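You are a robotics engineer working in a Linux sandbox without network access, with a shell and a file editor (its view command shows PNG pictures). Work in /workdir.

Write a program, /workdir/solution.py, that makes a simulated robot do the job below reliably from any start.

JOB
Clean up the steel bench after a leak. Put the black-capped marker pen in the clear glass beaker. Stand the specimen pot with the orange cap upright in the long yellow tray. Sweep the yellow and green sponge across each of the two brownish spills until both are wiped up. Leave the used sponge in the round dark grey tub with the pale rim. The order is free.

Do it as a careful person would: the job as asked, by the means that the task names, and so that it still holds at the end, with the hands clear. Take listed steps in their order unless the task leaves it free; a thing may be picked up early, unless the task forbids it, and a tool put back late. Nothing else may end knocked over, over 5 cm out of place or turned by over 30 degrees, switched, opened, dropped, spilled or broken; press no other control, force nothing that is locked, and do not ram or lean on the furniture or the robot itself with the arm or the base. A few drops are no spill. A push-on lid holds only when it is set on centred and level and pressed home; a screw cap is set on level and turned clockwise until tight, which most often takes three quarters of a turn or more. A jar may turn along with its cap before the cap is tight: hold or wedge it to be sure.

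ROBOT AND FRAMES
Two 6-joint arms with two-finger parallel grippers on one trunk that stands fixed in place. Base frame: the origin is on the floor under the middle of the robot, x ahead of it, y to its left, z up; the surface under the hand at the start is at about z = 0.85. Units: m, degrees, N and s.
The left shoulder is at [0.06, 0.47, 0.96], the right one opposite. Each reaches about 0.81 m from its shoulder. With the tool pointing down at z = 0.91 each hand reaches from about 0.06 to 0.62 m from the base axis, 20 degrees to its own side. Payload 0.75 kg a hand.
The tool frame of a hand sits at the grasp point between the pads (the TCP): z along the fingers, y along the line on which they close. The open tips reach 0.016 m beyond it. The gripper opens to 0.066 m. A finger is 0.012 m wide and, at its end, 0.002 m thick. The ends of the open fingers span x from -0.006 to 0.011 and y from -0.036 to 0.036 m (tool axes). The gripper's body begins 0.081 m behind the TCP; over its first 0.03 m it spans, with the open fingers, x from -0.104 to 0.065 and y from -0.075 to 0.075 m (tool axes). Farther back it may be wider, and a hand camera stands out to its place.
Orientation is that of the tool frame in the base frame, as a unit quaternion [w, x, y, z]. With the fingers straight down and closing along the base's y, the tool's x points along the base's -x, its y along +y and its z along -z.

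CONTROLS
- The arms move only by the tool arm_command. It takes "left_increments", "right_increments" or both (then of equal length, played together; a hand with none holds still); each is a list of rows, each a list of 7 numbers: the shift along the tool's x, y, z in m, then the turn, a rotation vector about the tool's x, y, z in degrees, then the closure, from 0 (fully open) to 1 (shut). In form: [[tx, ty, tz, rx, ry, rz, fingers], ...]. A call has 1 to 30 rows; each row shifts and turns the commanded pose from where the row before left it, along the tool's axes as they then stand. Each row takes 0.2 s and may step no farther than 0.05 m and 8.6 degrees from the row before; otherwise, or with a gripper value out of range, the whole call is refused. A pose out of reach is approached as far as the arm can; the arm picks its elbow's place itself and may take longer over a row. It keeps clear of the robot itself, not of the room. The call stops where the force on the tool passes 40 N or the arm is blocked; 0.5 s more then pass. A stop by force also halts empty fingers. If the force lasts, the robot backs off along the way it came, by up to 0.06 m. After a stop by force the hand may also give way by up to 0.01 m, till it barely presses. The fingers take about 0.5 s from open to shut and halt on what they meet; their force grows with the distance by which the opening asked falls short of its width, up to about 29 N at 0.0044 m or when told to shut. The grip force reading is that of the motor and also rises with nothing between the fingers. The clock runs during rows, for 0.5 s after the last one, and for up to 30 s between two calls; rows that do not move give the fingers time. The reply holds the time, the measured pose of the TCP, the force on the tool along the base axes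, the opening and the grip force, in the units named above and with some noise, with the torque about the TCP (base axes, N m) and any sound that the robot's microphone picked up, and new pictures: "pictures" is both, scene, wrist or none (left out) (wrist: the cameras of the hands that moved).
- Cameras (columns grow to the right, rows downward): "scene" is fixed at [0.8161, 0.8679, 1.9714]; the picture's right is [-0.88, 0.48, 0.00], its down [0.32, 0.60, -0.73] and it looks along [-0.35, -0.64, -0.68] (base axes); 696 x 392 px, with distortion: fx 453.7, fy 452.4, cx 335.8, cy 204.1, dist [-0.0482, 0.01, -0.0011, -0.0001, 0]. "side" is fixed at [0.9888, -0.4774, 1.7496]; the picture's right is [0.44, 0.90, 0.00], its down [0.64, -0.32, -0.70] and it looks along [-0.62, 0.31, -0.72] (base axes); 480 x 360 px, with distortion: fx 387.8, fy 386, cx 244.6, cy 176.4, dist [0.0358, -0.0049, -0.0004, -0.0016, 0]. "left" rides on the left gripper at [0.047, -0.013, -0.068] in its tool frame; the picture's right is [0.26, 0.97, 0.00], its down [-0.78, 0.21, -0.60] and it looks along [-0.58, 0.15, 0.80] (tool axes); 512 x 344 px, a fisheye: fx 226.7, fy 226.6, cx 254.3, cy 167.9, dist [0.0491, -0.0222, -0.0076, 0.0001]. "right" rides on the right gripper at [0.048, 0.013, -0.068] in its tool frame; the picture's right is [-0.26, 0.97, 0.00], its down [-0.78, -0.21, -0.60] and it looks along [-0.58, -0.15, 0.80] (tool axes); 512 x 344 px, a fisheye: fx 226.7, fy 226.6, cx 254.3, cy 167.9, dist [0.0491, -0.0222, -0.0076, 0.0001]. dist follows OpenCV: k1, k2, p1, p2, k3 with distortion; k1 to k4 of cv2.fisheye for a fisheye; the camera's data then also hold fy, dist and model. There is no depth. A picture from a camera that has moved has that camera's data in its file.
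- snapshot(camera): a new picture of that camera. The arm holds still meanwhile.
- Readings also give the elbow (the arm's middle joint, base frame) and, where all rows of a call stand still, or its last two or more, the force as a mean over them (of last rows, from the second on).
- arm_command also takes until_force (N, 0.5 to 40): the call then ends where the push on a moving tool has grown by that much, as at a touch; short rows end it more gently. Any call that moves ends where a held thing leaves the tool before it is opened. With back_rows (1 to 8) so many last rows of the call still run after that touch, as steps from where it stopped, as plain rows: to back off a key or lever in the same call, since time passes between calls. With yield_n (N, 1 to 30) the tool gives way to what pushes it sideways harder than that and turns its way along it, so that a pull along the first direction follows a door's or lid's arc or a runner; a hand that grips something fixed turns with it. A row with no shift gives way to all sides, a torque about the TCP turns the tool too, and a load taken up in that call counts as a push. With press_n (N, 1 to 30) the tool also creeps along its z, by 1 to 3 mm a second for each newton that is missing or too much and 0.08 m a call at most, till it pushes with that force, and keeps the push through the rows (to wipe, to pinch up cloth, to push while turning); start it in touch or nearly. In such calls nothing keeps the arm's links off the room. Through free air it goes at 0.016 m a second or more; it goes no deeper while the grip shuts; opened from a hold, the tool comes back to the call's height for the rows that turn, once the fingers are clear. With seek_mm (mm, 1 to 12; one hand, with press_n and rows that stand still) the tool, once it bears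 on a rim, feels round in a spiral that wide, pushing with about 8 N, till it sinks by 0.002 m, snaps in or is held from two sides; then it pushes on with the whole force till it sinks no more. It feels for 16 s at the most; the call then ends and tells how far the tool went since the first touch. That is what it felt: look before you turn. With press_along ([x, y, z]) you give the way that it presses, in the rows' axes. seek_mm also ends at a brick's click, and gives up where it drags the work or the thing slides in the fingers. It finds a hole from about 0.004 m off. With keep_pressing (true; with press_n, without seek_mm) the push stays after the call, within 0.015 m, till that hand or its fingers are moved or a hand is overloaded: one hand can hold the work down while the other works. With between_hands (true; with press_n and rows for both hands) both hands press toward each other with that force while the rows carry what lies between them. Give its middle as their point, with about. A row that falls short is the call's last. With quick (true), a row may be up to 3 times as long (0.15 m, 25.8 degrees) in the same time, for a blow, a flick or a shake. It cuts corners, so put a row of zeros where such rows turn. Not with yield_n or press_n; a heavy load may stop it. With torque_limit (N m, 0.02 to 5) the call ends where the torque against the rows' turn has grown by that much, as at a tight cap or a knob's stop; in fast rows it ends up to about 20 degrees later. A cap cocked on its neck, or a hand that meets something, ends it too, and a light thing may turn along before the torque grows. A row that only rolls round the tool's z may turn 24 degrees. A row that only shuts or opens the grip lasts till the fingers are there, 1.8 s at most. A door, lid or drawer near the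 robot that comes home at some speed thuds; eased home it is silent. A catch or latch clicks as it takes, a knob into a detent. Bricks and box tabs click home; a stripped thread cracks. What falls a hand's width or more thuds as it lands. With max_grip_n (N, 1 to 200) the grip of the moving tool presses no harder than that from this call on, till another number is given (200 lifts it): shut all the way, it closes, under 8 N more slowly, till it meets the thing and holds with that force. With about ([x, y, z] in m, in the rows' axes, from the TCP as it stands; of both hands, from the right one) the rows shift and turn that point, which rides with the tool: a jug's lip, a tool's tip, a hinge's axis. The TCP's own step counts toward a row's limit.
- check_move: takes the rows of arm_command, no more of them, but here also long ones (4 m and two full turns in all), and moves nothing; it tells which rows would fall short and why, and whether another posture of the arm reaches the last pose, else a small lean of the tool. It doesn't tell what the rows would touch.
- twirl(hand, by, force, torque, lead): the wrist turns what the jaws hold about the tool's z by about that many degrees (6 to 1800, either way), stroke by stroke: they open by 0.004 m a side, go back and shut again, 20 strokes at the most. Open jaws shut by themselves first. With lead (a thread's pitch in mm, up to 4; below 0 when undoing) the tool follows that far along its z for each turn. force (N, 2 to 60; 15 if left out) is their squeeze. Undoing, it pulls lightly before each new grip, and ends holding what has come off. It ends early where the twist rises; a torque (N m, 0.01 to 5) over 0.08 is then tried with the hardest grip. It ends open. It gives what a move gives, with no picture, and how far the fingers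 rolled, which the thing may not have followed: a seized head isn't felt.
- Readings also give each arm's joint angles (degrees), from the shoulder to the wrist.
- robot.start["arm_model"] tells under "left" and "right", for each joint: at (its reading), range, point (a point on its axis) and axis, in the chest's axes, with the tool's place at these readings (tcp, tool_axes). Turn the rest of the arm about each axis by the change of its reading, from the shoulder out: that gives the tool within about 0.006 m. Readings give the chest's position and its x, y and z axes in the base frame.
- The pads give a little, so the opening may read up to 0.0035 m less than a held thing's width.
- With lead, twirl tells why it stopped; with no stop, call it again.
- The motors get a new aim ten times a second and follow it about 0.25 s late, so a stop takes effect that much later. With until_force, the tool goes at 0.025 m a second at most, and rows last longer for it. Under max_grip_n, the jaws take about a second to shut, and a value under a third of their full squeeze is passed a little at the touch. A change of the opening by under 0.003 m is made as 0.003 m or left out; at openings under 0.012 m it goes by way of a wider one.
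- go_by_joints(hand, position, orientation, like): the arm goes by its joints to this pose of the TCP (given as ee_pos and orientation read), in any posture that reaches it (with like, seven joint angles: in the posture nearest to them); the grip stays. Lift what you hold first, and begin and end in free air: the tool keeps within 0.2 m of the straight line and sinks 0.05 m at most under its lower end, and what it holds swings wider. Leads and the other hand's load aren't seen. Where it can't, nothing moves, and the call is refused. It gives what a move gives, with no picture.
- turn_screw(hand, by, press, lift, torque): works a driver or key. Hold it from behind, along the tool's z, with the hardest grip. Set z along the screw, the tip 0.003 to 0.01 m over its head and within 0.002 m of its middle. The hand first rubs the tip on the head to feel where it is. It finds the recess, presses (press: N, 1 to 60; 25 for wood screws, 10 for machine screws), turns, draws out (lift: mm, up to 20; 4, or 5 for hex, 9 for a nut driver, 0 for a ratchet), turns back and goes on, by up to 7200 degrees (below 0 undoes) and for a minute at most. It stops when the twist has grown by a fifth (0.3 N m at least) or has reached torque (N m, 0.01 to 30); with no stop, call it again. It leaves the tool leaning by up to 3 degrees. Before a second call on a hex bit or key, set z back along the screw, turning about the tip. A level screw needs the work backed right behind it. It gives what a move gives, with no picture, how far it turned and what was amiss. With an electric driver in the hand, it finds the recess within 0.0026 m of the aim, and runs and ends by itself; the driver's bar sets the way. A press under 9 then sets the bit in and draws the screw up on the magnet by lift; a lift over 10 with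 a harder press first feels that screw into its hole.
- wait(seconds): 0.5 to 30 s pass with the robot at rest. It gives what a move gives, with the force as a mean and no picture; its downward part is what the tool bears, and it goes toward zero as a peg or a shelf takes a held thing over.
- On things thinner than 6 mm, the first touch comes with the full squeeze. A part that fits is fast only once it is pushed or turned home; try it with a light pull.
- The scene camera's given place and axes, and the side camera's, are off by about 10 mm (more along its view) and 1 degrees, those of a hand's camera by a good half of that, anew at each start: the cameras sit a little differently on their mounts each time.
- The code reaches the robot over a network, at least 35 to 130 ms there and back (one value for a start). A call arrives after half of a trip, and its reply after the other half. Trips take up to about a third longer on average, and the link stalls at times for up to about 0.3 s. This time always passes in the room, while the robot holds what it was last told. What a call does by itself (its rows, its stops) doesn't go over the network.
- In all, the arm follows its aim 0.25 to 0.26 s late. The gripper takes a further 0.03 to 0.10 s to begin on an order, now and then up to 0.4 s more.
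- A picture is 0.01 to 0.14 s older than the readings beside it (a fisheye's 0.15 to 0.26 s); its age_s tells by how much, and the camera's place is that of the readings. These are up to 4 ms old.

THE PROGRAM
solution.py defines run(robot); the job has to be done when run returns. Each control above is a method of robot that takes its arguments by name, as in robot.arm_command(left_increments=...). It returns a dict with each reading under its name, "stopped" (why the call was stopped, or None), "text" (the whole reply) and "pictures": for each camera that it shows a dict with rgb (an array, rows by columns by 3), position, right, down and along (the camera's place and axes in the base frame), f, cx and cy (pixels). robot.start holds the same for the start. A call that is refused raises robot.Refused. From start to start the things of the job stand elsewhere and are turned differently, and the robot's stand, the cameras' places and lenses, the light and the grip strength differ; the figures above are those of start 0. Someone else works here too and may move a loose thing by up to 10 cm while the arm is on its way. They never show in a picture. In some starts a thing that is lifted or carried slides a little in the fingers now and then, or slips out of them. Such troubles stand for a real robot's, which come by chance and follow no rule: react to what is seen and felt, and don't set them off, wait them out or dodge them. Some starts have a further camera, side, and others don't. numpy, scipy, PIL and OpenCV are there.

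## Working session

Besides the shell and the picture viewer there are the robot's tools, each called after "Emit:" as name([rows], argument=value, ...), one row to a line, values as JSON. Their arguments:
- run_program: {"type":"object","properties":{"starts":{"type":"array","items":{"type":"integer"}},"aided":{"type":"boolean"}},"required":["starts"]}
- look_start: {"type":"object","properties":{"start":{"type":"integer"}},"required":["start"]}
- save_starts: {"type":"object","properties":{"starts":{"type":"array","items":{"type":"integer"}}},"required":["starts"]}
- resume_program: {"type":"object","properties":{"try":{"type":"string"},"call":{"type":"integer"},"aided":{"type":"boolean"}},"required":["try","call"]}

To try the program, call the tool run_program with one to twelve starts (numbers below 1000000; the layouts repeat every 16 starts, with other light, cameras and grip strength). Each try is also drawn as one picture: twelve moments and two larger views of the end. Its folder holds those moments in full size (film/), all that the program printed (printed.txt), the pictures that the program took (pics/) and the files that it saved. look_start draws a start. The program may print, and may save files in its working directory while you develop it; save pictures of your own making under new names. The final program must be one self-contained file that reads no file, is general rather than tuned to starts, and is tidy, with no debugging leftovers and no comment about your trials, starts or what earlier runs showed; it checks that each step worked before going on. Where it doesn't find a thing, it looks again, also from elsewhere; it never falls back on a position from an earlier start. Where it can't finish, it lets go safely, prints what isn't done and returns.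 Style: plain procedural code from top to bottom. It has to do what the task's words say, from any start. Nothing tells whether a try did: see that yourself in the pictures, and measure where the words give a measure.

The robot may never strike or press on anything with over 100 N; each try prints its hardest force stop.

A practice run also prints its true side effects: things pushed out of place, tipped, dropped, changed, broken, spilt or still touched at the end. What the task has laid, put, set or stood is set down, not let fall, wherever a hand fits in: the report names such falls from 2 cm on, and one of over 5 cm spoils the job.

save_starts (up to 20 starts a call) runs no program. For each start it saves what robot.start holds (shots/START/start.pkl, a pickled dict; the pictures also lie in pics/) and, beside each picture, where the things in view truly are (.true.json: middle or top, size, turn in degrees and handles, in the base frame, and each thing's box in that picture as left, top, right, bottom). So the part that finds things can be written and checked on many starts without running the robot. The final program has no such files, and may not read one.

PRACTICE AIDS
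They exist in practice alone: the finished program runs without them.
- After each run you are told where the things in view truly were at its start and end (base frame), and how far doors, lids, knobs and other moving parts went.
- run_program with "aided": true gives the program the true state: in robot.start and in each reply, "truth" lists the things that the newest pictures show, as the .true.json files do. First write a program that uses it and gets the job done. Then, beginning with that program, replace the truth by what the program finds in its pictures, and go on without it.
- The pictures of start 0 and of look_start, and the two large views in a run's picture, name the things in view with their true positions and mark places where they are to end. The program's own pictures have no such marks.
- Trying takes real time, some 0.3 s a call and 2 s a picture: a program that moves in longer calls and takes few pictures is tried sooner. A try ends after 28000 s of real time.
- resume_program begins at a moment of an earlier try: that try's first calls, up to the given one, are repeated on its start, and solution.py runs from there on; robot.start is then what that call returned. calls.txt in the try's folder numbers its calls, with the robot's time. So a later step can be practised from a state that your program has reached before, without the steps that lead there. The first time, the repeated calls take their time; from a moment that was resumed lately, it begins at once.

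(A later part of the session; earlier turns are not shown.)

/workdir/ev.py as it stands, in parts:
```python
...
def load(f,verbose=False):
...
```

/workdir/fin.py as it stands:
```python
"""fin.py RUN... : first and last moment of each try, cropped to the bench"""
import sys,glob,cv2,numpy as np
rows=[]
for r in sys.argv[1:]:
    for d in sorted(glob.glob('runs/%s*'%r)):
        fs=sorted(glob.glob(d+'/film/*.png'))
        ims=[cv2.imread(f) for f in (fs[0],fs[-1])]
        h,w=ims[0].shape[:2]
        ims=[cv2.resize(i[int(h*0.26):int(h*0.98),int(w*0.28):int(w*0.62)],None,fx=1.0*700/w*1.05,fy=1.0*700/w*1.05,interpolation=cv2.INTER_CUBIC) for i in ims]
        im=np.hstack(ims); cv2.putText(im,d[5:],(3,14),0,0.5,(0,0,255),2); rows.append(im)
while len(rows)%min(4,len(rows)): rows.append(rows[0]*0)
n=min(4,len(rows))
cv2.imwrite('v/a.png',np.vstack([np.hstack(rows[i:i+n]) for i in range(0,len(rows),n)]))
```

```bash
cd /workdir && cat src/90_job.py; cat debug.py pv.py lg.sh
```

```text
# ---------------------------------------------------------------- the pot into the tray

def tray_path(held, tray, option):
    """Two poses to look from, and the pose at which the pot stands in the tray."""
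    centre = tray['centre'] + option['shift'] * along(tray['yaw']) + (HEIGHT['pot'] + 0.004 - HEIGHT['tray']) * UP
    rest = pose_with(held, centre, tray['yaw'] + option['turn'], lean_for(held['axes'][:, 2]))
    return [shifted(rest, up=0.04, back=0.06), shifted(rest, up=0.044), rest]


def tray_options(hand, held):
    """The hand stands a little askew to the tray, so that its camera sees both long edges past the pot."""
    blocks, options = obstacles(['pot', 'tray']), []
    if not 0 < lean_for(held['axes'][:, 2]) < 50:
        return [(np.inf, None, None)]
    for shift in (-0.07, -0.035, 0.0, 0.035, 0.07):
        for t in range(0, 360, 20):
            option = {'shift': shift, 'turn': t}
            path = tray_path(held, world['tray'], option)
            cost = strain(hand, path, blocks, OPEN, load_points(held)) + 20 * abs(shift) + abs(abs(wrap(t, 180)) - 40) / 20
            options.append((cost, path[0], option))
    return options


def stand_pot_in_tray():
    hand = nearest_hand(locate('tray')['centre'])
    held = take(hand, 'pot', lambda h, held: min(option[0] for option in tray_options(h, held)))
    option = go_to_best(hand, tray_options(hand, held))
    path = home_in(hand, 'tray', lambda tray: tray_path(held, tray, option))
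    if lower(hand, shifted(path[2], up=0.022)):
        raise Trouble('the pot met the rim of the tray')
    set_down(hand, path[2])
    let_go(hand)
    move_through(hand, [shifted(tcp(hand), back=0.09)])


def within_tray(pot):
    inside = block(world['tray']['centre'], 0, 0, (0.117, 0.0275), world['tray']['yaw'])
    return pot['form'] == 'pot' and footprint_gap(pot['centre'], inside) < -0.005


def pot_is_in_tray():
    if holder('pot') or 'tray' not in world or apart(locate('pot'), world['tray']) > 0.17:
        return False
    if confirmed('tray', lambda pic: refresh(pic, 'pot') and within_tray(world['pot'])):
        return True
    world['pot']['lost'] = True
    return False


# ---------------------------------------------------------------- the pen into the beaker

def beaker_path(held, beaker, option):
    """Two poses to look from, then the pen's low end just inside the beaker, then on its floor."""
    down = held['axes'][:, 0] * np.sign(held['axes'][:, 0] @ (held['centre'] - [0, 0, 0.01]))
    end = dict(held, centre=held['centre'] + 0.0675 * down)
    lean = lean_for(-down) + option['tilt']
    foot = 0.044 * np.tan(np.radians(option['tilt'])) * along(option['heading']) - 0.087 * UP
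    return [pose_with(end, beaker['centre'] + offset, option['heading'], lean)
            for offset in (0.045 * UP, 0.018 * UP, -0.012 * UP, foot)]


def beaker_options(hand, held):
    blocks, options = obstacles(['pen', 'beaker']), []
    if np.linalg.norm(held['centre']) < 0.035:
        return [(np.inf, None, None)]
    for heading in range(0, 360, 15):
        for tilt in (0, 8, 16):
            option = {'heading': heading, 'tilt': tilt}
            path = beaker_path(held, world['beaker'], option)
            cost = strain(hand, path + [shifted(path[-1], back=0.07)], blocks) + abs(tilt - 8) / 8
            options.append((cost, path[0], option))
    return options


def put_pen_in_beaker():
    hand = nearest_hand(locate('beaker')['centre'])
    held = take(hand, 'pen', lambda h, held: min(option[0] for option in beaker_options(h, held)))
    option = go_to_best(hand, beaker_options(hand, held))
    path = home_in(hand, 'beaker', lambda beaker: beaker_path(held, beaker, option))
    if lower(hand, path[2]):
        raise Trouble('the pen met the rim of the beaker')
    set_down(hand, path[3])
    let_go(hand)
    world['pen']['lost'] = True
    move_through(hand, [shifted(tcp(hand), back=0.07), shifted(tcp(hand), back=0.07, up=0.07)])


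def pen_leans_in_beaker(pic):
    for yaw in range(0, 360, 45):
        for tilt in (-62, 118):
            centre = world['beaker']['centre'] + 0.011 * along(yaw) - 0.025 * UP
            fit = fit_outline(pic, colour_score(pic, 'dark'), pen_outline, centre, turn(2, yaw) @ turn(1, tilt),
                              [0.008, 0.008, 0.004, 8, 8, 8], (16, 9, 6, 3, 2), 0.18)
            if fit['support'] > 0.7 and fit['in_view'] > 0.5 and looks_like_pen(pic, fit):
                return True
    return False


def pen_is_in_beaker():
    return is_inside('pen', 'beaker', pen_leans_in_beaker)


# ---------------------------------------------------------------- wiping

def clear_arc(hand, held, radius, bearings, twist):
    """The longest run of poses that carries the sponge round the shoulder over these bearings, clear of the things."""
    lean, blocks, load = lean_for(held['axes'][:, 2]), obstacles(['sponge']), load_points(held)
    runs = [[]]
    for angle in np.arange(bearings.min() - 1.5 / radius, bearings.max() + 2 / radius, 0.5 / radius):
        centre = np.r_[(SHOULDER[hand] + radius * along(angle))[:2], HEIGHT[held['form']]]
        pose = pose_with(held, centre, angle + twist, lean)
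        if clearance(hand, [pose], blocks, GRIP[held['form']]['shut'], load) > 0.012:
            runs[-1].append(pose)
        else:
            runs.append([])
    return max(runs, key=len)


def swept(held, arc, points):
    """Which of the points the middle part of the sponge passes over."""
    under = [np.abs((points - (place + axes @ held['centre'])[:2]) @ (axes @ held['axes'])[:2, :2]) for place, axes in arc]
    return (np.array(under) < [0.036, 0.015]).all(-1).any(0)


def strokes(hand, held, points):
    """Arcs side by side that cover the points, and their cost. The hand turns for what it can't get at otherwise."""
    arcs, total, count = [], 0.0, len(points)
    for twist in (0, -40, 40, -80, 80):
        offsets = points - SHOULDER[hand][:2]
        radii, wiped = np.linalg.norm(offsets, axis=1), np.zeros(len(points), bool)
        width = 0.035 - 0.02 * abs(twist) / 80
        half = max(np.ptp(radii) / 2 - 0.6 * width, 0.008)
        for radius in (radii.min() + radii.max()) / 2 + np.linspace(-half, half, 2 + int(half / width)):
            arc = clear_arc(hand, held, radius, bearing(offsets.T), twist)
            if len(arc) > 2 and swept(held, arc, points).any():
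                arcs.append(arc)
                total += min(strain(hand, arc[:1], []), 8) + abs(twist) / 40
                wiped |= swept(held, arc, points)
        points = points[~wiped]
        if not len(points):
            break
    return arcs, total + 40 * len(points) / count


def wipe(hand, points):
    """Press the sponge lightly on the bench and sweep it to and fro along each arc."""
    for arc in strokes(hand, rig[hand]['held'], points)[0]:
        go(hand, shifted(arc[0], up=0.03))
        set_down(hand, arc[0])
        depth = tcp(hand)[0][2] - arc[0][0][2] - 0.004
        poses = [shifted(pose, up=depth) for pose in arc[:-1:2] + arc[-1:]]
        for stroke in (poses, poses[-2::-1], poses[1:], poses[-2::-1]):
            move(hand, stroke, pressing=True)
        move_through(hand, [shifted(poses[0], up=0.035)])


def remains(hand, spill):
    """The points at which pictures from different sides still show something of a spill."""
    unseen = points = np.column_stack([spill, np.full(len(spill), BENCH)])[::5]
    left, pics = [spill[:0]], []
    for count in range(5):
        pic = look_at(hand, points if count < 2 else unseen, 0.15, pics)
        pics.append(pic)
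        left += [p['points'] for p in stains(pic, 0.3, 0.00002) if np.linalg.norm(spill - p['middle'], axis=1).min() < 0.03]
        glare = pic['rgb'].min(-1) > max(0.97 * pic['rgb'].max(), 200)
        unseen = unseen[sample(np.float32(pic['hidden'] | glare), project(pic, unseen)[None], 1)[0] > 0]
        if count and len(unseen) < 0.03 * len(points):
            break
    return np.vstack(left)


def wipe_spills():
    """One pass over what is left of each spill, by the nearer arm, the left one first."""
    spills = sorted([spill for spill in world['spills'] if len(spill['left'])], key=lambda spill: -spill['left'][0, 1])
    for hand in HANDS:
        mine = [spill for spill in spills if nearest_hand(spill['points'].mean(0)) == hand]
        if mine:
            take(hand, 'sponge', lambda h, held: sum(strokes(h, held, spill['left'][::3])[1] for spill in mine))
        for spill in mine:
            wipe(hand, spill['left'])
            spill['left'] = remains(hand, spill['points'])


def spills_are_wiped():
    return len(world['spills']) == 2 and not any(len(spill['left']) for spill in world['spills'])


# ---------------------------------------------------------------- the sponge into the tub

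def tub_path(tub, heading):
    """Two poses to look from, then the lowest pose in the tub's mouth at which the hand still clears its rim."""
    return [(tub['centre'] + 0.008 * along(heading) + up * UP, tool_axes(heading, 0)) for up in (0.09, 0.06, -0.07)]


def tub_options(hand):
    blocks, options = obstacles(['sponge', 'tub']), []
    for heading in range(0, 360, 15):
        path = tub_path(world['tub'], heading)
        cost = strain(hand, path, blocks) + abs(wrap(heading - bearing(path[0][0] - SHOULDER[hand]))) / 90
        options.append((cost, path[0], heading))
    return options


def leave_sponge_in_tub():
    hand = nearest_hand(locate('tub')['centre'])
    take(hand, 'sponge', lambda h, held: 0.0)
    heading = go_to_best(hand, tub_options(hand))
    path = home_in(hand, 'tub', lambda tub: tub_path(tub, heading))
    move_through(hand, [shifted(path[2], up=0.02)])
    lower(hand, path[2])
    shed_sponge(hand)
    world['sponge']['lost'] = True
    move_through(hand, [path[0]])


def sponge_lies_in_tub(pic):
    """Green or yellow shows on the tub's floor, and not between the fingers."""
    score = np.maximum(colour_score(pic, 'green'), colour_score(pic, 'yellow')) > 0.5
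    mouth = covered(pic, world['tub']['centre'] + TUB_MOUTH, 0)
    return (score & mouth).sum() > 0.03 * mouth.sum() and score.mean() < 0.12


def sponge_is_in_tub():
    return is_inside('sponge', 'tub', sponge_lies_in_tub)


# ---------------------------------------------------------------- the job

def look_round():
    pics = survey(THINGS)
    world['spills'] = find_spills(pics)
    world['front'] = min([world[name]['centre'][0] for name in THINGS if name in world], default=0.3) + 0.02


def all_is_seen():
    return all(name in world for name in THINGS) and len(world['spills']) == 2


def back_off():
    """After trouble: open a hand that has lost its load, and lift both hands clear."""
    for hand in HANDS:
        if rig[hand]['held'] and not grips(hand):
            name = rig[hand]['held']['name']
            let_go(hand)
            world[name]['lost'] = True
        place, axes = tcp(hand)
        if place[2] < 1.05:
            polar = to_polar(hand, (place, axes))
            low = within_reach(hand, polar + [0, 0, 0.05, 0, 0])
            high = within_reach(hand, polar + [0, 0, max(0.1, 1.03 - place[2]), 0, 0])
            follow(hand, swing(hand, [polar, low, high]))


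def attempt(is_done, step, tries=6):
    """Repeat a step until its check holds."""
    for count in range(tries + 1):
        try:
            if is_done():
                return True
            if count < tries:
                step()
        except Trouble as trouble:
            print('Trouble:', trouble)
            rig['shunned'].append(rig['chosen'])
            back_off()
    return False


def hands_are_empty():
    return not any(rig[hand]['held'] for hand in HANDS)


def empty_hands():
    for hand in HANDS:
        if rig[hand]['held']:
            spots = free_spots(rig[hand]['held']['name'], hand)
            put_on_bench(hand, [(0.1 * rank, spot) for rank, spot in enumerate(spots)])


def hands_are_parked():
    return all(np.linalg.norm(tcp(hand)[0] - PARK[hand][0]) < 0.03 for hand in HANDS)


def park_hands():
    for hand in HANDS:
        go(hand, PARK[hand])


def run(robot):
    rig.update(robot=robot, reply=robot.start, shunned=[], handled=set(), chosen=PARK['left'], surveys=0)
    for hand in HANDS:
        rig[hand] = {'lag': np.array([0, -0.3, -0.2, 0, -0.4, 0]), 'closure': 0.0, 'held': None,
                     'mount': (np.zeros(3), np.eye(3)), 'measured': False}
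    world.clear()
    world['spills'] = []
    attempt(all_is_seen, look_round, 3)

    steps = [('standing the pot in the tray', pot_is_in_tray, stand_pot_in_tray),
             ('putting the pen in the beaker', pen_is_in_beaker, put_pen_in_beaker),
             ('wiping up the spills', spills_are_wiped, wipe_spills),
             ('leaving the sponge in the tub', sponge_is_in_tub, leave_sponge_in_tub)]
    if 'sponge' in world and 'beaker' in world and apart(world['sponge'], world['beaker']) < 0.18:
        steps.append(steps.pop(1))     # sticking out of the beaker, the pen would bar the way to the sponge
    done = {words: False for words, _, _ in steps}

    # The second round checks everything once more and redoes what is amiss. Until then the sponge waits for the wiping.
    for last_round in (False, True) if 'rack' in world else ():
        for words, is_done, step in steps:
            if last_round or step is not leave_sponge_in_tub or spills_are_wiped():
                done[words] = attempt(is_done, step)
            if not done[words]:
                attempt(hands_are_empty, empty_hands, 3)
    attempt(hands_are_parked, park_hands, 3)
    for words in done:
        if not done[words]:
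            print('Not done:', words)
import pickle, time, traceback, copy
np.set_printoptions(linewidth=200, suppress=True, precision=4)
_log = open('log.txt', 'w'); _pics = []; _T = {}
def _p(*a):
    print('%6.1f' % rig['reply']['time_s'], *a, file=_log, flush=True)
def _r(x): return np.round(np.asarray(x, float), 4).tolist()
def _wrap(name, before=None, after=None):
    f = globals()[name]
    def g(*a, **k):
        if before: before(*a, **k)
        t = time.process_time(); r = f(*a, **k)
        if after: after(r, time.process_time() - t, *a, **k)
        return r
    g.__name__ = name; globals()[name] = g
def _pose(p): return '%s hl %s' % (_r(p[0]), np.round(heading_and_lean(p[1])).tolist())
def _thing(t): return t and '%s yaw %.0f sup %.2f view %.2f' % (_r(t['centre']), t['yaw'], t.get('support', 0), t.get('in_view', 0))
_snap = snapshot
def snapshot(camera):
    rig['reply'] = rig['robot'].wait(seconds=0.5)
    r = rig['robot'].snapshot(camera=camera)
    for t in r.get('truth', []): _T[t['name']] = t
    raw = r['pictures'][camera]
    _pics.append(dict(camera=camera, raw={k: v for k, v in raw.items() if k != 'rgb'}, png=cv2.imencode('.png', raw['rgb'])[1], reply={k: v for k, v in rig['reply'].items() if k != 'pictures'},
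                      world=copy.deepcopy(world), arms={h: copy.deepcopy({k: v for k, v in rig[h].items() if k != 'view'}) for h in HANDS}, truth=dict(_T)))
    _p('  pic', len(_pics) - 1, camera)
    return read_picture(raw)
_wrap('agree', after=lambda r, t, n, pics: _p('agree', n, _thing(world.get(n)), '%.1fs' % t))
_wrap('find_spills', after=lambda r, t, pics: _p('spills', [(_r(s['points'].mean(0)), len(s['points']) * 4) for s in r]))
_wrap('refresh', after=lambda r, t, pic, target: _p('  update', target, _thing(r), 'tcp', pic['hand'] and _pose(tcp(pic['hand']))))
_wrap('go', before=lambda h, p: _p('go', h, _pose(p)))
_wrap('route', after=lambda r, t, *a: (r[1] < 0.012 or t > 2) and _p('  route room %.3f n %d %.1fs' % (r[1], len(r[0]), t)))
_wrap('go_to_best', after=lambda r, t, h, o: _p('  chose', r, 'cost %.1f' % min(x[0] for x in o)))
_wrap('lower', after=lambda r, t, h, p: _p('  lower', r, 'at', _r(tcp(h)[0]), 'goal', _r(p[0]), 'F', rig['reply'][h + '_contact_force']))
_wrap('command', after=lambda r, t, h, rows, **k: r and _p('  STOP', h, r, 'w', opening(h), rig['reply'][h + '_grasp_force']))
_wrap('set_fingers', after=lambda r, t, h, *a: _p('  fingers', h, a, opening(h), rig['reply'][h + '_grasp_force']))
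_wrap('measure_load', after=lambda r, t, h, pic: _p('  load', _r(rig[h]['held']['centre']), _r(rig[h]['held']['axes'][:, 0]), 'w', opening(h), rig['reply'][h + '_grasp_force']))
_wrap('pick', before=lambda h, n, o: _p('PICK', h, n, _thing(world[n]), '%.1f' % o[0][0]))
_wrap('put_on_bench', before=lambda h, s: _p('PUT', h, len(s), _thing(min(s, key=lambda x: x[0])[1]) if s else None))
_wrap('wipe', before=lambda h, s: _p('WIPE', h, _r(s.mean(0)), len(s) * 4))
_wrap('remains', after=lambda r, t, h, s: _p('  remains', len(r) and (_r(r.mean(0)), len(r) * 4)))
_wrap('find_again', before=lambda n: _p('FIND', n))
_wrap('back_off', before=lambda: _p('TROUBLE', traceback.format_exc().strip().splitlines()[-1]))
_wrap('attempt', before=lambda d, s, *a: _p('STEP', s.__name__), after=lambda r, t, d, s, *a: _p('END', s.__name__, r, 'cpu %.0f real %.0f' % (t, time.time() - _t0)))
_t0 = time.time()
_wrap('confirmed', after=lambda r, t, n, test: _p('  confirmed', n, r))
_wrap('sponge_clings', after=lambda r, t, h: _p('  clings', r))
_run = run
def run(robot):
    try: _run(robot)
    finally: pickle.dump(_pics, open('pics.pkl', 'wb'))
"""pv.py RUN idx... : show logged pictures with masks and the world as the program had it"""
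import pickle,glob,sys,copy,numpy as np,cv2
import lib as S
from mt import montage
from ev import draw
np.set_printoptions(linewidth=200,suppress=True,precision=4)
_c={}
def rec(run):
    f=sorted(glob.glob('runs/%s*/pics.pkl'%run),key=len)[0]
    if f not in _c: _c[f]=pickle.load(open(f,'rb'))
    return _c[f]
def get(run,i,mounts=None):
    R=rec(run); r=R[i]
    S.world.clear(); S.world.update(copy.deepcopy(r['world']))
    S.rig['reply']=r['reply']; S.rig.setdefault('handled',set())
    for n in S.SURE:
        if n in S.world: S.world[n].setdefault('form',n)
    for h in S.HANDS: S.rig[h]=copy.deepcopy(r['arms'][h]); S.rig[h]['mount']=R[-1]['arms'][h]['mount']
    for h in S.HANDS:
        if S.rig[h]['held']: S.rig[h]['held'].setdefault('form',S.rig[h]['held']['name'])
    p=S.read_picture(dict(r['raw'],rgb=cv2.imdecode(r['png'],1)))
    if r['camera'] in S.HANDS: S.attach_to_hand(p,r['camera'])
    p['tag']='%s %d %s t%.0f'%(run,i%len(R),r['camera'],r['reply']['time_s']); p['truth']=r['truth']
    return p
if __name__=='__main__':
    ims=[];run=None;scale=1;cols=3;plain=False
    for a in sys.argv[1:]:
        if a.startswith('x'): scale=float(a[1:]); continue
        if a.startswith('c'): cols=int(a[1:]); continue
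        if a=='plain': plain=True; continue
        if '_' in a: run=a; continue
        p=get(run,int(a))
        fits=[(n,dict(centre=w['centre'],axes=S.turn(2,w['yaw']),support=0)) for n,w in S.world.items() if n in S.SURE and not w.get('away')]
        if plain: fits=[]; p['hidden']=p['hidden']&False
        ims.append(draw(p,[f for f in fits if (np.abs(S.project(p,f[1]['centre'])-[256,172])<[330,260]).all()],scale))
    montage(ims,'v/a.png',min(cols,len(ims)),1)
#!/bin/bash
# lg.sh RUN from to : compact log
awk -v a=$2 -v b=$3 '$1>=a && $1<=b' $(ls -d runs/$1* | awk "{print length, \$0}" | sort -n | head -1 | cut -d" " -f2)/log.txt | sed 's/<run_path>.Trouble: //; s/stopped in row \([0-9]*\) (.* hand): the held thing left the tool; the commanded pose is now the measured one/left-tool r\1/; s/ sup 0.00 view 0.00//; s/\([0-9]\.[0-9][0-9][0-9]\)[0-9]*/\1/g; s/, /,/g; s/\.0\([],]\)/\1/g' | tr -s ' ' | awk '/ pic /{p=" (p"$3")";next} /left-tool/{n++;next} / load /&&!ENVIRON["L"]{next} {print $0 p (n?" ["n" stops]":""); p="";n=0}' | cut -c1-${W:-140}
```

```bash
cd /workdir && cat src/60_find.py; ./lg.sh 028_start21 0 123
```

```text
# ---------------------------------------------------------------- finding the things

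def ring(radius, zs=(0.0,), count=40):
    a = np.linspace(0, 2 * np.pi, count, endpoint=False)
    return np.vstack([np.column_stack([radius * np.cos(a), radius * np.sin(a), np.full(count, z)]) for z in zs])


def rounded_box(length, width, zs, radius):
    corners = grid([radius - length / 2, length / 2 - radius], [radius - width / 2, width / 2 - radius], [0.0])
    return np.vstack([ring(radius, zs, 16) + corner for corner in corners])


def rod(radius, xs):
    return ring(radius, xs, 20)[:, [2, 0, 1]]


# The forms in which the things can rest on the bench, and the height of each one's origin. Its x is along its length.
HEIGHT = {'sponge': 0.882, 'sponge on edge': 0.915, 'pot': 0.9145, 'lying pot': 0.871, 'pen': 0.859, 'beaker': 0.945,
          'tray': 0.886, 'tub': 0.99, 'rack': 0.9}
SPONGE_PAD = rounded_box(0.095, 0.065, (-0.007, 0.0), 0.007)
SPONGE = rounded_box(0.095, 0.065, (-0.032, 0.0), 0.007)
SPONGE_ON_EDGE = rounded_box(0.095, 0.032, (-0.065, 0.0), 0.004)
POT_CAP = ring(0.021, (-0.0065, 0.0065))
LYING_CAP, LYING_BODY = rod(0.021, (-0.0065, 0.0065)), rod(0.0195, (0.0065, 0.0645))
PEN = rod(0.009, (-0.0675, 0.0675))
BEAKER_RIM = ring(0.0345)
TRAY = grid(np.linspace(-0.117, 0.117, 9), [-0.0275, 0.0275], [-0.036, 0.0])
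TUB_MOUTH = ring(0.076)
RIMS = {'tray': TRAY[TRAY[:, 2] == 0], 'beaker': BEAKER_RIM, 'tub': TUB_MOUTH}
RACK = grid([-0.074, 0.074], [-0.037, 0.037], [-0.05, 0.0])


def ramp(value, low, high):
    return np.clip((value - low) / (high - low), 0, 1)


def colour_score(pic, colour):
    """From 0 to 1: how much each pixel looks like this colour."""
    if colour not in pic:
        hue, saturation, value = cv2.split(cv2.cvtColor(pic['rgb'], cv2.COLOR_RGB2HSV))
        red, green, blue = cv2.split(pic['rgb'])
        if colour == 'green':
            score = ramp(np.minimum(green - red, 1.5 * (green - blue)) / (green + 20), 0.04, 0.26)
        elif colour == 'orange':
            yellowest = 27 + 10 * ramp(value / value.max(), 0.8, 0.92)     # strong light turns the cap yellowish
            score = ramp(saturation, 0.12, 0.48) * ramp(hue, 0, 7) * ramp(hue - yellowest, 7, 0) * ramp(value, 70, 130)
            bleached = ramp(np.abs(saturation - 0.35), 0.25, 0.1) * ramp(np.abs(hue - 40), 17, 12)
            score = np.maximum(score, bleached * ramp(value / value.max(), 0.95, 0.98))
        elif colour == 'yellow':
            score = ramp(saturation, 0.25, 0.7) * ramp(np.abs(hue - 46), 18, 11) * ramp(value, 25, 50)
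        elif colour == 'foam':
            score = np.maximum(colour_score(pic, 'green'), ramp(saturation, 0.2, 0.5) * ramp(np.abs(hue - 55), 17, 12))
        elif colour == 'blue':
            score = ramp(saturation, 0.25, 0.6) * ramp(np.abs(hue - 217), 20, 12)
        elif colour == 'tan':
            score = ramp(saturation, 0.06, 0.3) * ramp(np.abs(hue - 36), 32, 22) * ramp(value, 80, 120)
        elif colour == 'vivid':
            score = colour_score(pic, 'orange') * ramp(saturation, 0.15, 0.7) * ramp(value, 110, 190)
            score = np.maximum(score, ramp(saturation, 0.55, 0.7) * ramp(hue, 20, 17) * ramp(value, 70, 100))
        elif colour == 'reddish':
            score = ramp(colour_score(pic, 'vivid'), 0.3, 0.5) * ramp(hue, 27, 24)
        elif colour == 'dark':
            score = np.log(150 / (value + 15))
        else:
            around = cv2.morphologyEx(value, cv2.MORPH_CLOSE, np.ones((9, 9), np.uint8))
            score = ramp(1 - value / (around + 5), 0.04, 0.4) * ramp(value, 20, 50)
        pic[colour] = score.astype(np.float32)
    return pic[colour]


CELL = 0.002
MAP_XY = np.stack(np.meshgrid(np.arange(0.1, 0.8, CELL), np.arange(-0.85, 0.85, CELL)), -1)
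OFFSETS = CELL * np.stack(np.meshgrid(np.arange(-24, 25), np.arange(-24, 25)), -1)


def top_view(pic, score, height):
    """The score laid onto the level plane at this height, and where that plane is in view."""
    pixels = project(pic, np.dstack([MAP_XY, np.full(MAP_XY.shape[:2], height)]))
    steep = pic['at'][2] - height > 0.3 * np.linalg.norm(MAP_XY - pic['at'][:2], axis=-1)
    in_view = steep & (sample(pic['hidden'].astype(np.float32), pixels, 1) == 0)
    return sample(score, pixels) * in_view, in_view


def in_work_area(points):
    """Within the arms' reach, and in front of the row of equipment in which the tube rack stands."""
    back = world['rack']['centre'][0] - 0.02 if 'rack' in world else 0.74
    nearest = np.min([np.linalg.norm(points[..., :2] - SHOULDER[h][:2], axis=-1) for h in HANDS], 0)
    return (points[..., 0] < back) & (nearest < 0.78)


def patches(mask, smallest, largest):
    """Connected patches of a top view with an area (m2) in this range: their points, middle and long direction."""
    count, labels, stats, _ = cv2.connectedComponentsWithStats(mask.astype(np.uint8))
    found = []
    for i in sorted(range(1, count), key=lambda i: -stats[i, 4]):
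        if smallest < stats[i, 4] * CELL ** 2 < largest:
            points = MAP_XY[labels == i]
            middle, size, angle = cv2.minAreaRect(points.astype(np.float32))
            found.append({'points': points, 'middle': np.array(middle), 'yaw': angle + 90 * (size[1] > size[0])})
    return found[:8]


def peaks(match, count):
    """The cells of a top view's highest peaks within the work area."""
    match, found = match * in_work_area(MAP_XY), []
    while len(found) < count and match.max() > 0.02:
        found.append(np.unravel_index(match.argmax(), match.shape))
        match[np.linalg.norm(MAP_XY - MAP_XY[found[-1]], axis=-1) < 0.025] = 0
    return found


def mean_over(view, window):
    """A top view averaged over a window, which is given on OFFSETS."""
    return cv2.filter2D(view, -1, np.float32(window) / window.sum())


def mean_over_ring(view, inner, outer):
    radius = np.linalg.norm(OFFSETS, axis=-1)
    return mean_over(view, (radius >= inner) & (radius < outer))


def fit_resting(pic, form, score, outline, middle, yaw, **options):
    """Fit a thing that rests on the bench. Height and tilt give a little, since the camera's pose is not exact."""
    centre = np.array([middle[0], middle[1], HEIGHT[form]])
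    give = 0.004 + 0.03 * np.linalg.norm((centre - pic['at'])[:2]) if pic['hand'] else 0.002
    tilt = 1.5 if pic['hand'] else 0.3
    fit = fit_outline(pic, score, outline, centre, turn(2, yaw), [0.04, 0.04, give, tilt, tilt, 25], **options)
    fit.update(form=form, yaw=bearing(fit['axes'][:, 0]))
    if abs(fit['centre'][2] - centre[2]) > 0.016 + 3 * give or fit['axes'][2, 2] < np.cos(np.radians(11)):
        fit['support'] = 0.0
    return fit


def mean_inside(pic, image, fit, points):
    """Mean of an image over points of a fitted thing, as far as they are in view."""
    pixels = project(pic, fit['centre'] + points @ fit['axes'].T)[None]
    in_view = sample(pic['hidden'].astype(np.float32), pixels, 1) == 0
    return sample(image, pixels)[in_view].mean() if in_view.any() else np.nan


def last_place(name):
    return [(world[name]['centre'], world[name]['yaw'])] if name in world else []


def coloured_candidates(pic, name, form, colour, body, areas, fill=0.5):
    """Fits of a one-coloured body, begun at each patch of its colour and at the place where it last was."""
    score = colour_score(pic, colour)
    view = top_view(pic, score, HEIGHT[form] + body[:, 2].mean())[0]
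    mask = cv2.morphologyEx(np.uint8(view > 0.55), cv2.MORPH_CLOSE, np.ones((3, 3), np.uint8))
    seeds = [(p['middle'], p['yaw']) for p in patches(mask, *areas)] + last_place(name)
    if form == 'pot':
        seeds += [(MAP_XY[cell], 0) for cell in peaks(mean_over_ring(view, 0, 0.019) - 0.7 * mean_over_ring(view, 0.027, 0.035), 3)]
    spans = (25, 14, 8, 4, 2) if pic['hand'] else (6, 4, 2)
    fits = [fit_resting(pic, form, score, outline_of(body), middle, yaw, reaches=spans) for middle, yaw in seeds]
    inner = body.mean(0) + 0.6 * (body - body.mean(0))
    return [f for f in fits if not mean_inside(pic, score, f, inner) < fill]


def lying_pot_candidates(pic):
    """A fallen pot shows as an orange band with its brown body beside it."""
    vivid, cap = colour_score(pic, 'vivid'), cv2.dilate(colour_score(pic, 'reddish'), np.ones((3, 3), np.uint8))
    brown = np.float32(ramp(pic['rgb'][..., 2], 105, 70)) * (1 - colour_score(pic, 'yellow')) * (1 - vivid)
    band, neck = rod(0.02, [0.0])[1:10], grid([0.014, 0.02], [-0.006, 0.0, 0.006], [0.017])
    body = grid([0.02, 0.035, 0.055], [-0.012, 0.0, 0.012], [0.01])
    seeds = last_place('pot')
    for cell in peaks(mean_over_ring(top_view(pic, cap, HEIGHT['lying pot'] + 0.01)[0], 0, 0.018), 2):
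        middle = np.r_[MAP_XY[cell], HEIGHT['lying pot']]
        shares = [mean_inside(pic, brown, {'centre': middle, 'axes': turn(2, yaw)}, body) for yaw in range(0, 360, 20)]
        seeds += [(middle, yaw) for yaw in 20 * np.argsort(-np.nan_to_num(shares))[:6]]
    outline, spans = outline_of(LYING_CAP, LYING_BODY), (16, 10, 6, 3, 2) if pic['hand'] else (5, 3, 2)
    fits = [fit_resting(pic, 'lying pot', vivid, outline, middle, yaw, reaches=spans, contrast=0.2) for middle, yaw in seeds]
    return [f for f in fits if mean_inside(pic, cap, f, band) > 0.3 and mean_inside(pic, brown, f, body) > 0.12
            and not mean_inside(pic, vivid, f, neck) > 0.6]


def pot_candidates(pic):
    """The pot is known by its orange cap. If it has been handled and then missed, it may have fallen over."""
    fits = coloured_candidates(pic, 'pot', 'pot', 'orange', POT_CAP, (0.0006, 0.006))
    if 'pot' in rig['handled'] and world.get('pot', {}).get('form') != 'pot':
        fits += lying_pot_candidates(pic)
    return fits


def sponge_candidates(pic):
    """The sponge is known by its green pad, or by its whole outline where the pad isn't on top."""
    fits = coloured_candidates(pic, 'sponge', 'sponge', 'green', SPONGE_PAD, (0.0015, 0.012), 0.3)
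    if not any(f['support'] > 0.8 and f['in_view'] > 0.5 for f in fits):
        for form, body in (('sponge', SPONGE), ('sponge on edge', SPONGE_ON_EDGE)):
            fits += coloured_candidates(pic, 'sponge', form, 'foam', body, (0.002, 0.016))
    return fits


def pen_outline(eye):
    """Points and tangents round the pen's black cap and black plug, where the white barrel doesn't hide them."""
    facing = unit(eye * [0, 1, 1])
    length, side = np.array([1.0, 0, 0]), np.cross([1.0, 0, 0], facing)
    points, tangents = [], []
    for inner, outer, radius, count in ((0.02, 0.0675, 0.009, 14), (-0.0605, -0.0675, 0.008, 2)):
        way = np.sign(outer)
        beyond = way * (eye[0] - outer) > 0
        for s in (-1, 1):
            points += [x * length + s * radius * side for x in np.linspace(inner, outer, count + 2)[1:-1]]
            tangents += [s * length] * count
        for x, r, flip, sense in ((inner, 0.009, 1, way), (outer, 0.008, -1 if beyond else 1, -way)):
            for a in np.linspace(-1.1, 1.1, 7):
                points.append(x * length + r * (flip * np.cos(a) * facing + np.sin(a) * side))
                tangents.append(sense * (np.cos(a) * side - flip * np.sin(a) * facing))
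    return np.array(points), -np.array(tangents)


def looks_like_pen(pic, fit):
    light = pic['rgb'].min(-1)
    cap, barrel = (mean_inside(pic, light, fit, grid(np.linspace(a, b, 8), [-0.005, 0.0, 0.005], [0.004]))
                   for a, b in ((0.03, 0.06), (-0.05, 0.005)))
    return barrel > 110 and cap < 0.65 * barrel


def pen_match(view, yaw):
    """At each place: how far a bar is darker than both its flanks and than a light bar in line with it."""
    bar = mean_over(view, (np.abs(OFFSETS @ turn(2, yaw)[:2, :2]) < [0.017, 0.006]).all(-1))

    def at(x, y):
        return np.roll(bar, tuple(np.int32(np.round(turn(2, yaw)[:2, :2] @ [-x, -y] / CELL))), (1, 0))

    cap, barrel = at(0.042, 0), np.maximum(at(-0.003, 0), at(-0.04, 0))
    match = np.minimum(cap - np.maximum(at(0.042, -0.02), at(0.042, 0.02)), 0.5 * (cap - barrel))
    return match + np.minimum(np.minimum(at(-0.02, -0.02), at(-0.02, 0.02)) - barrel, 0.4)


def pen_candidates(pic):
    """The pen is a black cap in line with a white barrel and a black plug."""
    dark = colour_score(pic, 'dark')
    view = top_view(pic, dark, HEIGHT['pen'])[0]
    match = np.array([pen_match(view, yaw) for yaw in range(0, 360, 10)])
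    seeds = [(MAP_XY[cell], 10 * match[:, cell[0], cell[1]].argmax()) for cell in peaks(match.max(0), 20)]
    seeds = [(middle, yaw) for middle, yaw in seeds
             if looks_like_pen(pic, {'centre': np.r_[middle, HEIGHT['pen']], 'axes': turn(2, yaw)})][:4] + last_place('pen')
    spans = (14, 9, 6, 3, 2) if pic['hand'] else (4, 3, 2)
    fits = [fit_resting(pic, 'pen', dark, pen_outline, middle, yaw, reaches=spans, contrast=0.18) for middle, yaw in seeds]
    return [f for f in fits if looks_like_pen(pic, f)]


def beaker_candidates(pic):
    """Of the glass only the rim shows well: a thin dark ring with the plain bench behind it."""
    line = colour_score(pic, 'line')
    view = top_view(pic, line, HEIGHT['beaker'])[0]
    match = 2 * mean_over_ring(view, 0.0325, 0.0365) - mean_over_ring(view, 0.023, 0.029) - mean_over_ring(view, 0.04, 0.046)
    seeds = [(MAP_XY[cell], 0) for cell in peaks(match, 4)] + last_place('beaker')
    fits = [fit_resting(pic, 'beaker', line, outline_of(BEAKER_RIM), middle, 0, reaches=(7, 4, 2), line=True)
            for middle, _ in seeds]
    return [f for f in fits if mean_inside(pic, line, f, np.vstack([ring(0.028), ring(0.041)]))
            < 0.35 * mean_inside(pic, line, f, BEAKER_RIM)]


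def tub_candidates(pic):
    """The tub is a wide dark mouth inside a pale ring."""
    dark = np.float32(ramp(pic['rgb'].max(-1), 150, 70))
    mask = cv2.morphologyEx(np.uint8(top_view(pic, dark, HEIGHT['tub'])[0] > 0.5), cv2.MORPH_OPEN, np.ones((7, 7), np.uint8))
    seeds = [(p['middle'], 0) for p in patches(mask, 0.005, 0.025)] + last_place('tub')
    fits = [fit_resting(pic, 'tub', dark, outline_of(TUB_MOUTH), middle, 0, reaches=spans) for middle, _ in seeds
            for spans in ([(40, 20, 10, 5, 3), (20, 10, 5, 3)] if pic['hand'] else [(8, 4, 2)])]
    return [f for f in fits if mean_inside(pic, dark, f, ring(0.092)) < 0.3 and mean_inside(pic, dark, f, ring(0.069)) > 0.7]


def tray_candidates(pic):
    return coloured_candidates(pic, 'tray', 'tray', 'yellow', TRAY, (0.006, 0.05), 0.2)


def rack_candidates(pic):
    return coloured_candidates(pic, 'rack', 'rack', 'blue', RACK, (0.005, 0.035))


def candidates(pic, name):
    return {'pot': pot_candidates, 'sponge': sponge_candidates, 'pen': pen_candidates, 'beaker': beaker_candidates,
            'tub': tub_candidates, 'tray': tray_candidates, 'rack': rack_candidates}[name](pic)
 0.0 STEP look_round
 0.0 go right [0.3,-0.35,1.13] hl [10,0]
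 0.0 go left [0.32,0.47,1.14] hl [0,0]
 6.7 go right [0.3,-0.14,1.13] hl [20,0] (p0)
 10.1 go right [0.38,-0.2,1.13] hl [15,10] (p1)
 12.8 go left [0.3,0.13,1.13] hl [-20,0] (p2)
 12.8 go right [0.32,-0.47,1.14] hl [0,0]
 21.1 go left [0.39,0.19,1.13] hl [-15,10] (p3)
 24.0 go left [0.37,0.32,1.13] hl [-10,0] (p4)
 26.9 go left [0.44,0.44,1.13] hl [0,0] (p5)
 29.9 go left [0.29,0.45,1.13] hl [0,0] (p6)
 35.6 agree rack [0.538,0.223,0.9] yaw 91 0.6s (p9)
 35.6 agree tub [0.345,-0.465,0.99] yaw 0 1.8s
 35.6 agree tray [0.299,0.413,0.886] yaw 97 0.5s
 35.6 agree beaker [0.421,0.338,0.945] yaw 0 2.2s
 35.6 agree pot [0.266,-0.079,0.914] yaw 0 3.1s
 35.6 agree sponge [0.310,0.156,0.882] yaw 74 0.8s
 35.6 agree pen [0.452,0.179,0.859] yaw 117 10.4s
 35.6 spills [([0.386,-0.167],4924),([0.357,0.002],4608)]
 35.6 END look_round True cpu 22 real 102
 35.6 STEP stand_pot_in_tray
 35.6 PICK left pot [0.266,-0.079,0.914] yaw 0 0.7
 58.0 fingers left (0.066,) 0.065 0.1
 58.0 go left [0.277,-0.038,1.009] hl [-105,25]
 63.2 chose {'turn': 255,'lean': 25,'shift': 0,'cost': 0.666} cost 0.7
 64.2 update pot [0.257,-0.082,0.912] yaw 0 sup 0.90 view 1.00 tcp [0.278,-0.039,1.006] hl [-105,25] (p10)
 70.2 update pot [0.255,-0.082,0.914] yaw 0 sup 0.97 view 1.00 tcp [0.261,-0.065,0.952] hl [-105,25] (p11)
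 77.8 fingers left (0,18) 0.040 15.9
 80.0 go left [0.312,0.434,1.014] hl [-123,25] (p12)
 87.8 chose {'shift': 0,'turn': 140} cost 0.0
 87.8 go left [0.244,0.480,1.014] hl [-123,24]
 89.2 chose None cost 6.0
 90.3 update tray [0.294,0.43,0.885] yaw 97 sup 0.96 view 0.61 tcp [0.241,0.483,1.013] hl [-123,25] (p13)
 90.3 go left [0.307,0.450,1.013] hl [-123,25]
 93.0 update tray [0.293,0.429,0.883] yaw 98 sup 0.96 view 0.33 tcp [0.308,0.451,1.011] hl [-123,25] (p14)
 96.9 update tray [0.294,0.429,0.890] yaw 96 sup 0.95 view 0.26 tcp [0.293,0.428,0.961] hl [-122,25] (p15)
 102.4 lower False at [0.295,0.429,0.947] goal [0.294,0.429,0.946] F [1.5,1.6,7.1]
 110.5 lower True at [0.295,0.428,0.918] goal [0.294,0.429,0.899] F [3.1,1.6,17.1]
 112.7 fingers left (0.066,) 0.065 0.1
 115.3 update tray [0.292,0.429,0.882] yaw 98 sup 0.80 view 0.62 tcp [0.315,0.459,0.999] hl [-123,25] (p16)
 115.3 update pot [0.296,0.429,0.914] yaw 0 sup 0.93 view 1.00 tcp [0.315,0.459,0.999] hl [-123,25]
 115.3 confirmed tray True
 115.3 END stand_pot_in_tray True cpu 10 real 243
 115.3 STEP put_pen_in_beaker
 115.3 TROUBLE no way to take the pen
 122.1 TROUBLE no way to take the pen
 122.1 TROUBLE no way to take the pen
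 122.1 TROUBLE no way to take the pen
 122.1 TROUBLE no way to take the pen
 122.1 TROUBLE no way to take the pen
 122.1 END put_pen_in_beaker False cpu 17 real 270
 122.1 STEP empty_hands
 122.1 END empty_hands True cpu 0 real 270
 122.1 STEP wipe_spills
 122.1 PICK left sponge [0.310,0.156,0.882] yaw 74 0.0
```

```bash
cd /workdir && python3 fin.py 028; ls runs/028_start21; python3 - <<'E'
import json,glob
for f in glob.glob('shots/5/pics/*scene*.true.json'):
    for t in (lambda d: d if isinstance(d,list) else d.get('things',d))(json.load(open(f))): print(t)
E
```

```text
calls.txt
film
film.png
log.txt
pics
pics.pkl
printed.txt
solution.py
{'name': 'marker pen', 'centre': [0.442, 0.175, 0.859], 'size': [0.135, 0.02, 0.018], 'yaw': 114.0, 'tilt': 0, 'foot_top_z': [0.85, 0.868], 'box': [438, 274, 488, 310]}
{'name': 'lab beaker', 'centre': [0.42, 0.335, 0.897], 'size': [0.075, 0.071, 0.095], 'yaw': -84.0, 'tilt': 0, 'foot_top_z': [0.85, 0.945], 'box': [511, 239, 555, 287]}
{'name': 'specimen pot', 'centre': [0.255, -0.08, 0.884], 'size': [0.036, 0.034, 0.068], 'yaw': 90.0, 'tilt': 0, 'foot_top_z': [0.85, 0.918], 'box': [330, 230, 345, 246]}
{'name': 'drip tray', 'top': [0.297, 0.407, 0.854], 'size': [0.234, 0.05], 'yaw': 95.0}
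{'name': 'sponge', 'centre': [0.304, 0.155, 0.866], 'corners': [[0.262, 0.121, 0.867], [0.319, 0.103, 0.853], [0.346, 0.189, 0.853], [0.289, 0.207, 0.853]], 'top_z': 0.882, 'box': [418, 223, 460, 257]}
{'name': 'waste tub', 'centre': [0.335, -0.471, 0.92], 'size': [0.216, 0.211, 0.14], 'yaw': -58.0, 'tilt': 0, 'foot_top_z': [0.85, 0.99], 'box': [100, 218, 208, 322]}
{'name': 'wire loop', 'centre': [0.531, -0.422, 0.96], 'size': [0.008, 0.008, 0.204], 'yaw': 90.0, 'tilt': 4, 'foot_top_z': [0.858, 1.062], 'box': [165, 336, 191, 366]}
{'name': 'wire loop', 'centre': [0.531, -0.378, 0.96], 'size': [0.008, 0.008, 0.204], 'yaw': 90.0, 'tilt': 4, 'foot_top_z': [0.858, 1.062], 'box': [191, 332, 213, 362]}
{'name': 'pot cap', 'centre': [0.255, -0.08, 0.915], 'size': [0.042, 0.042, 0.013], 'yaw': 90.0, 'tilt': 0, 'foot_top_z': [0.908, 0.921], 'box': [328, 216, 347, 233]}
{'name': 'tube cap', 'centre': [0.517, 0.202, 0.948], 'size': [0.018, 0.018, 0.014], 'yaw': -99.0, 'tilt': 0, 'foot_top_z': [0.941, 0.955], 'box': [491, 296, 502, 307]}
{'name': 'incubator switch', 'centre': [0.6, -0.65, 1.111], 'handles': [[0.6, -0.65, 1.117]], 'moves': 'turns', 'axis': [0.0, 0.0, -1.0], 'pivot': [0.6, -0.65, 1.1], 'now': 0.0, 'shut_open': [0.0, 90.0], 'box': [-3, 367, 20, 392]}
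{'name': 'tube cap', 'centre': [0.517, 0.238, 0.948], 'size': [0.018, 0.018, 0.014], 'yaw': -110.0, 'tilt': 0, 'foot_top_z': [0.941, 0.955], 'box': [508, 293, 519, 304]}
{'name': 'loop stand', 'centre': [0.525, -0.4, 0.872], 'size': [0.09, 0.044, 0.045], 'yaw': -90.0, 'tilt': 0, 'foot_top_z': [0.85, 0.895], 'box': [176, 347, 227, 383]}
{'name': 'tube cap', 'centre': [0.553, 0.166, 0.948], 'size': [0.018, 0.018, 0.014], 'yaw': -66.0, 'tilt': 0, 'foot_top_z': [0.941, 0.955], 'box': [479, 315, 491, 326]}
{'name': 'sample tube', 'centre': [0.517, 0.202, 0.903], 'size': [0.016, 0.016, 0.098], 'yaw': -99.0, 'tilt': 0, 'foot_top_z': [0.854, 0.952], 'box': [486, 303, 498, 316]}
{'name': 'tube cap', 'centre': [0.553, 0.238, 0.948], 'size': [0.018, 0.018, 0.014], 'yaw': -77.0, 'tilt': 0, 'foot_top_z': [0.941, 0.955], 'box': [514, 309, 525, 320]}
```

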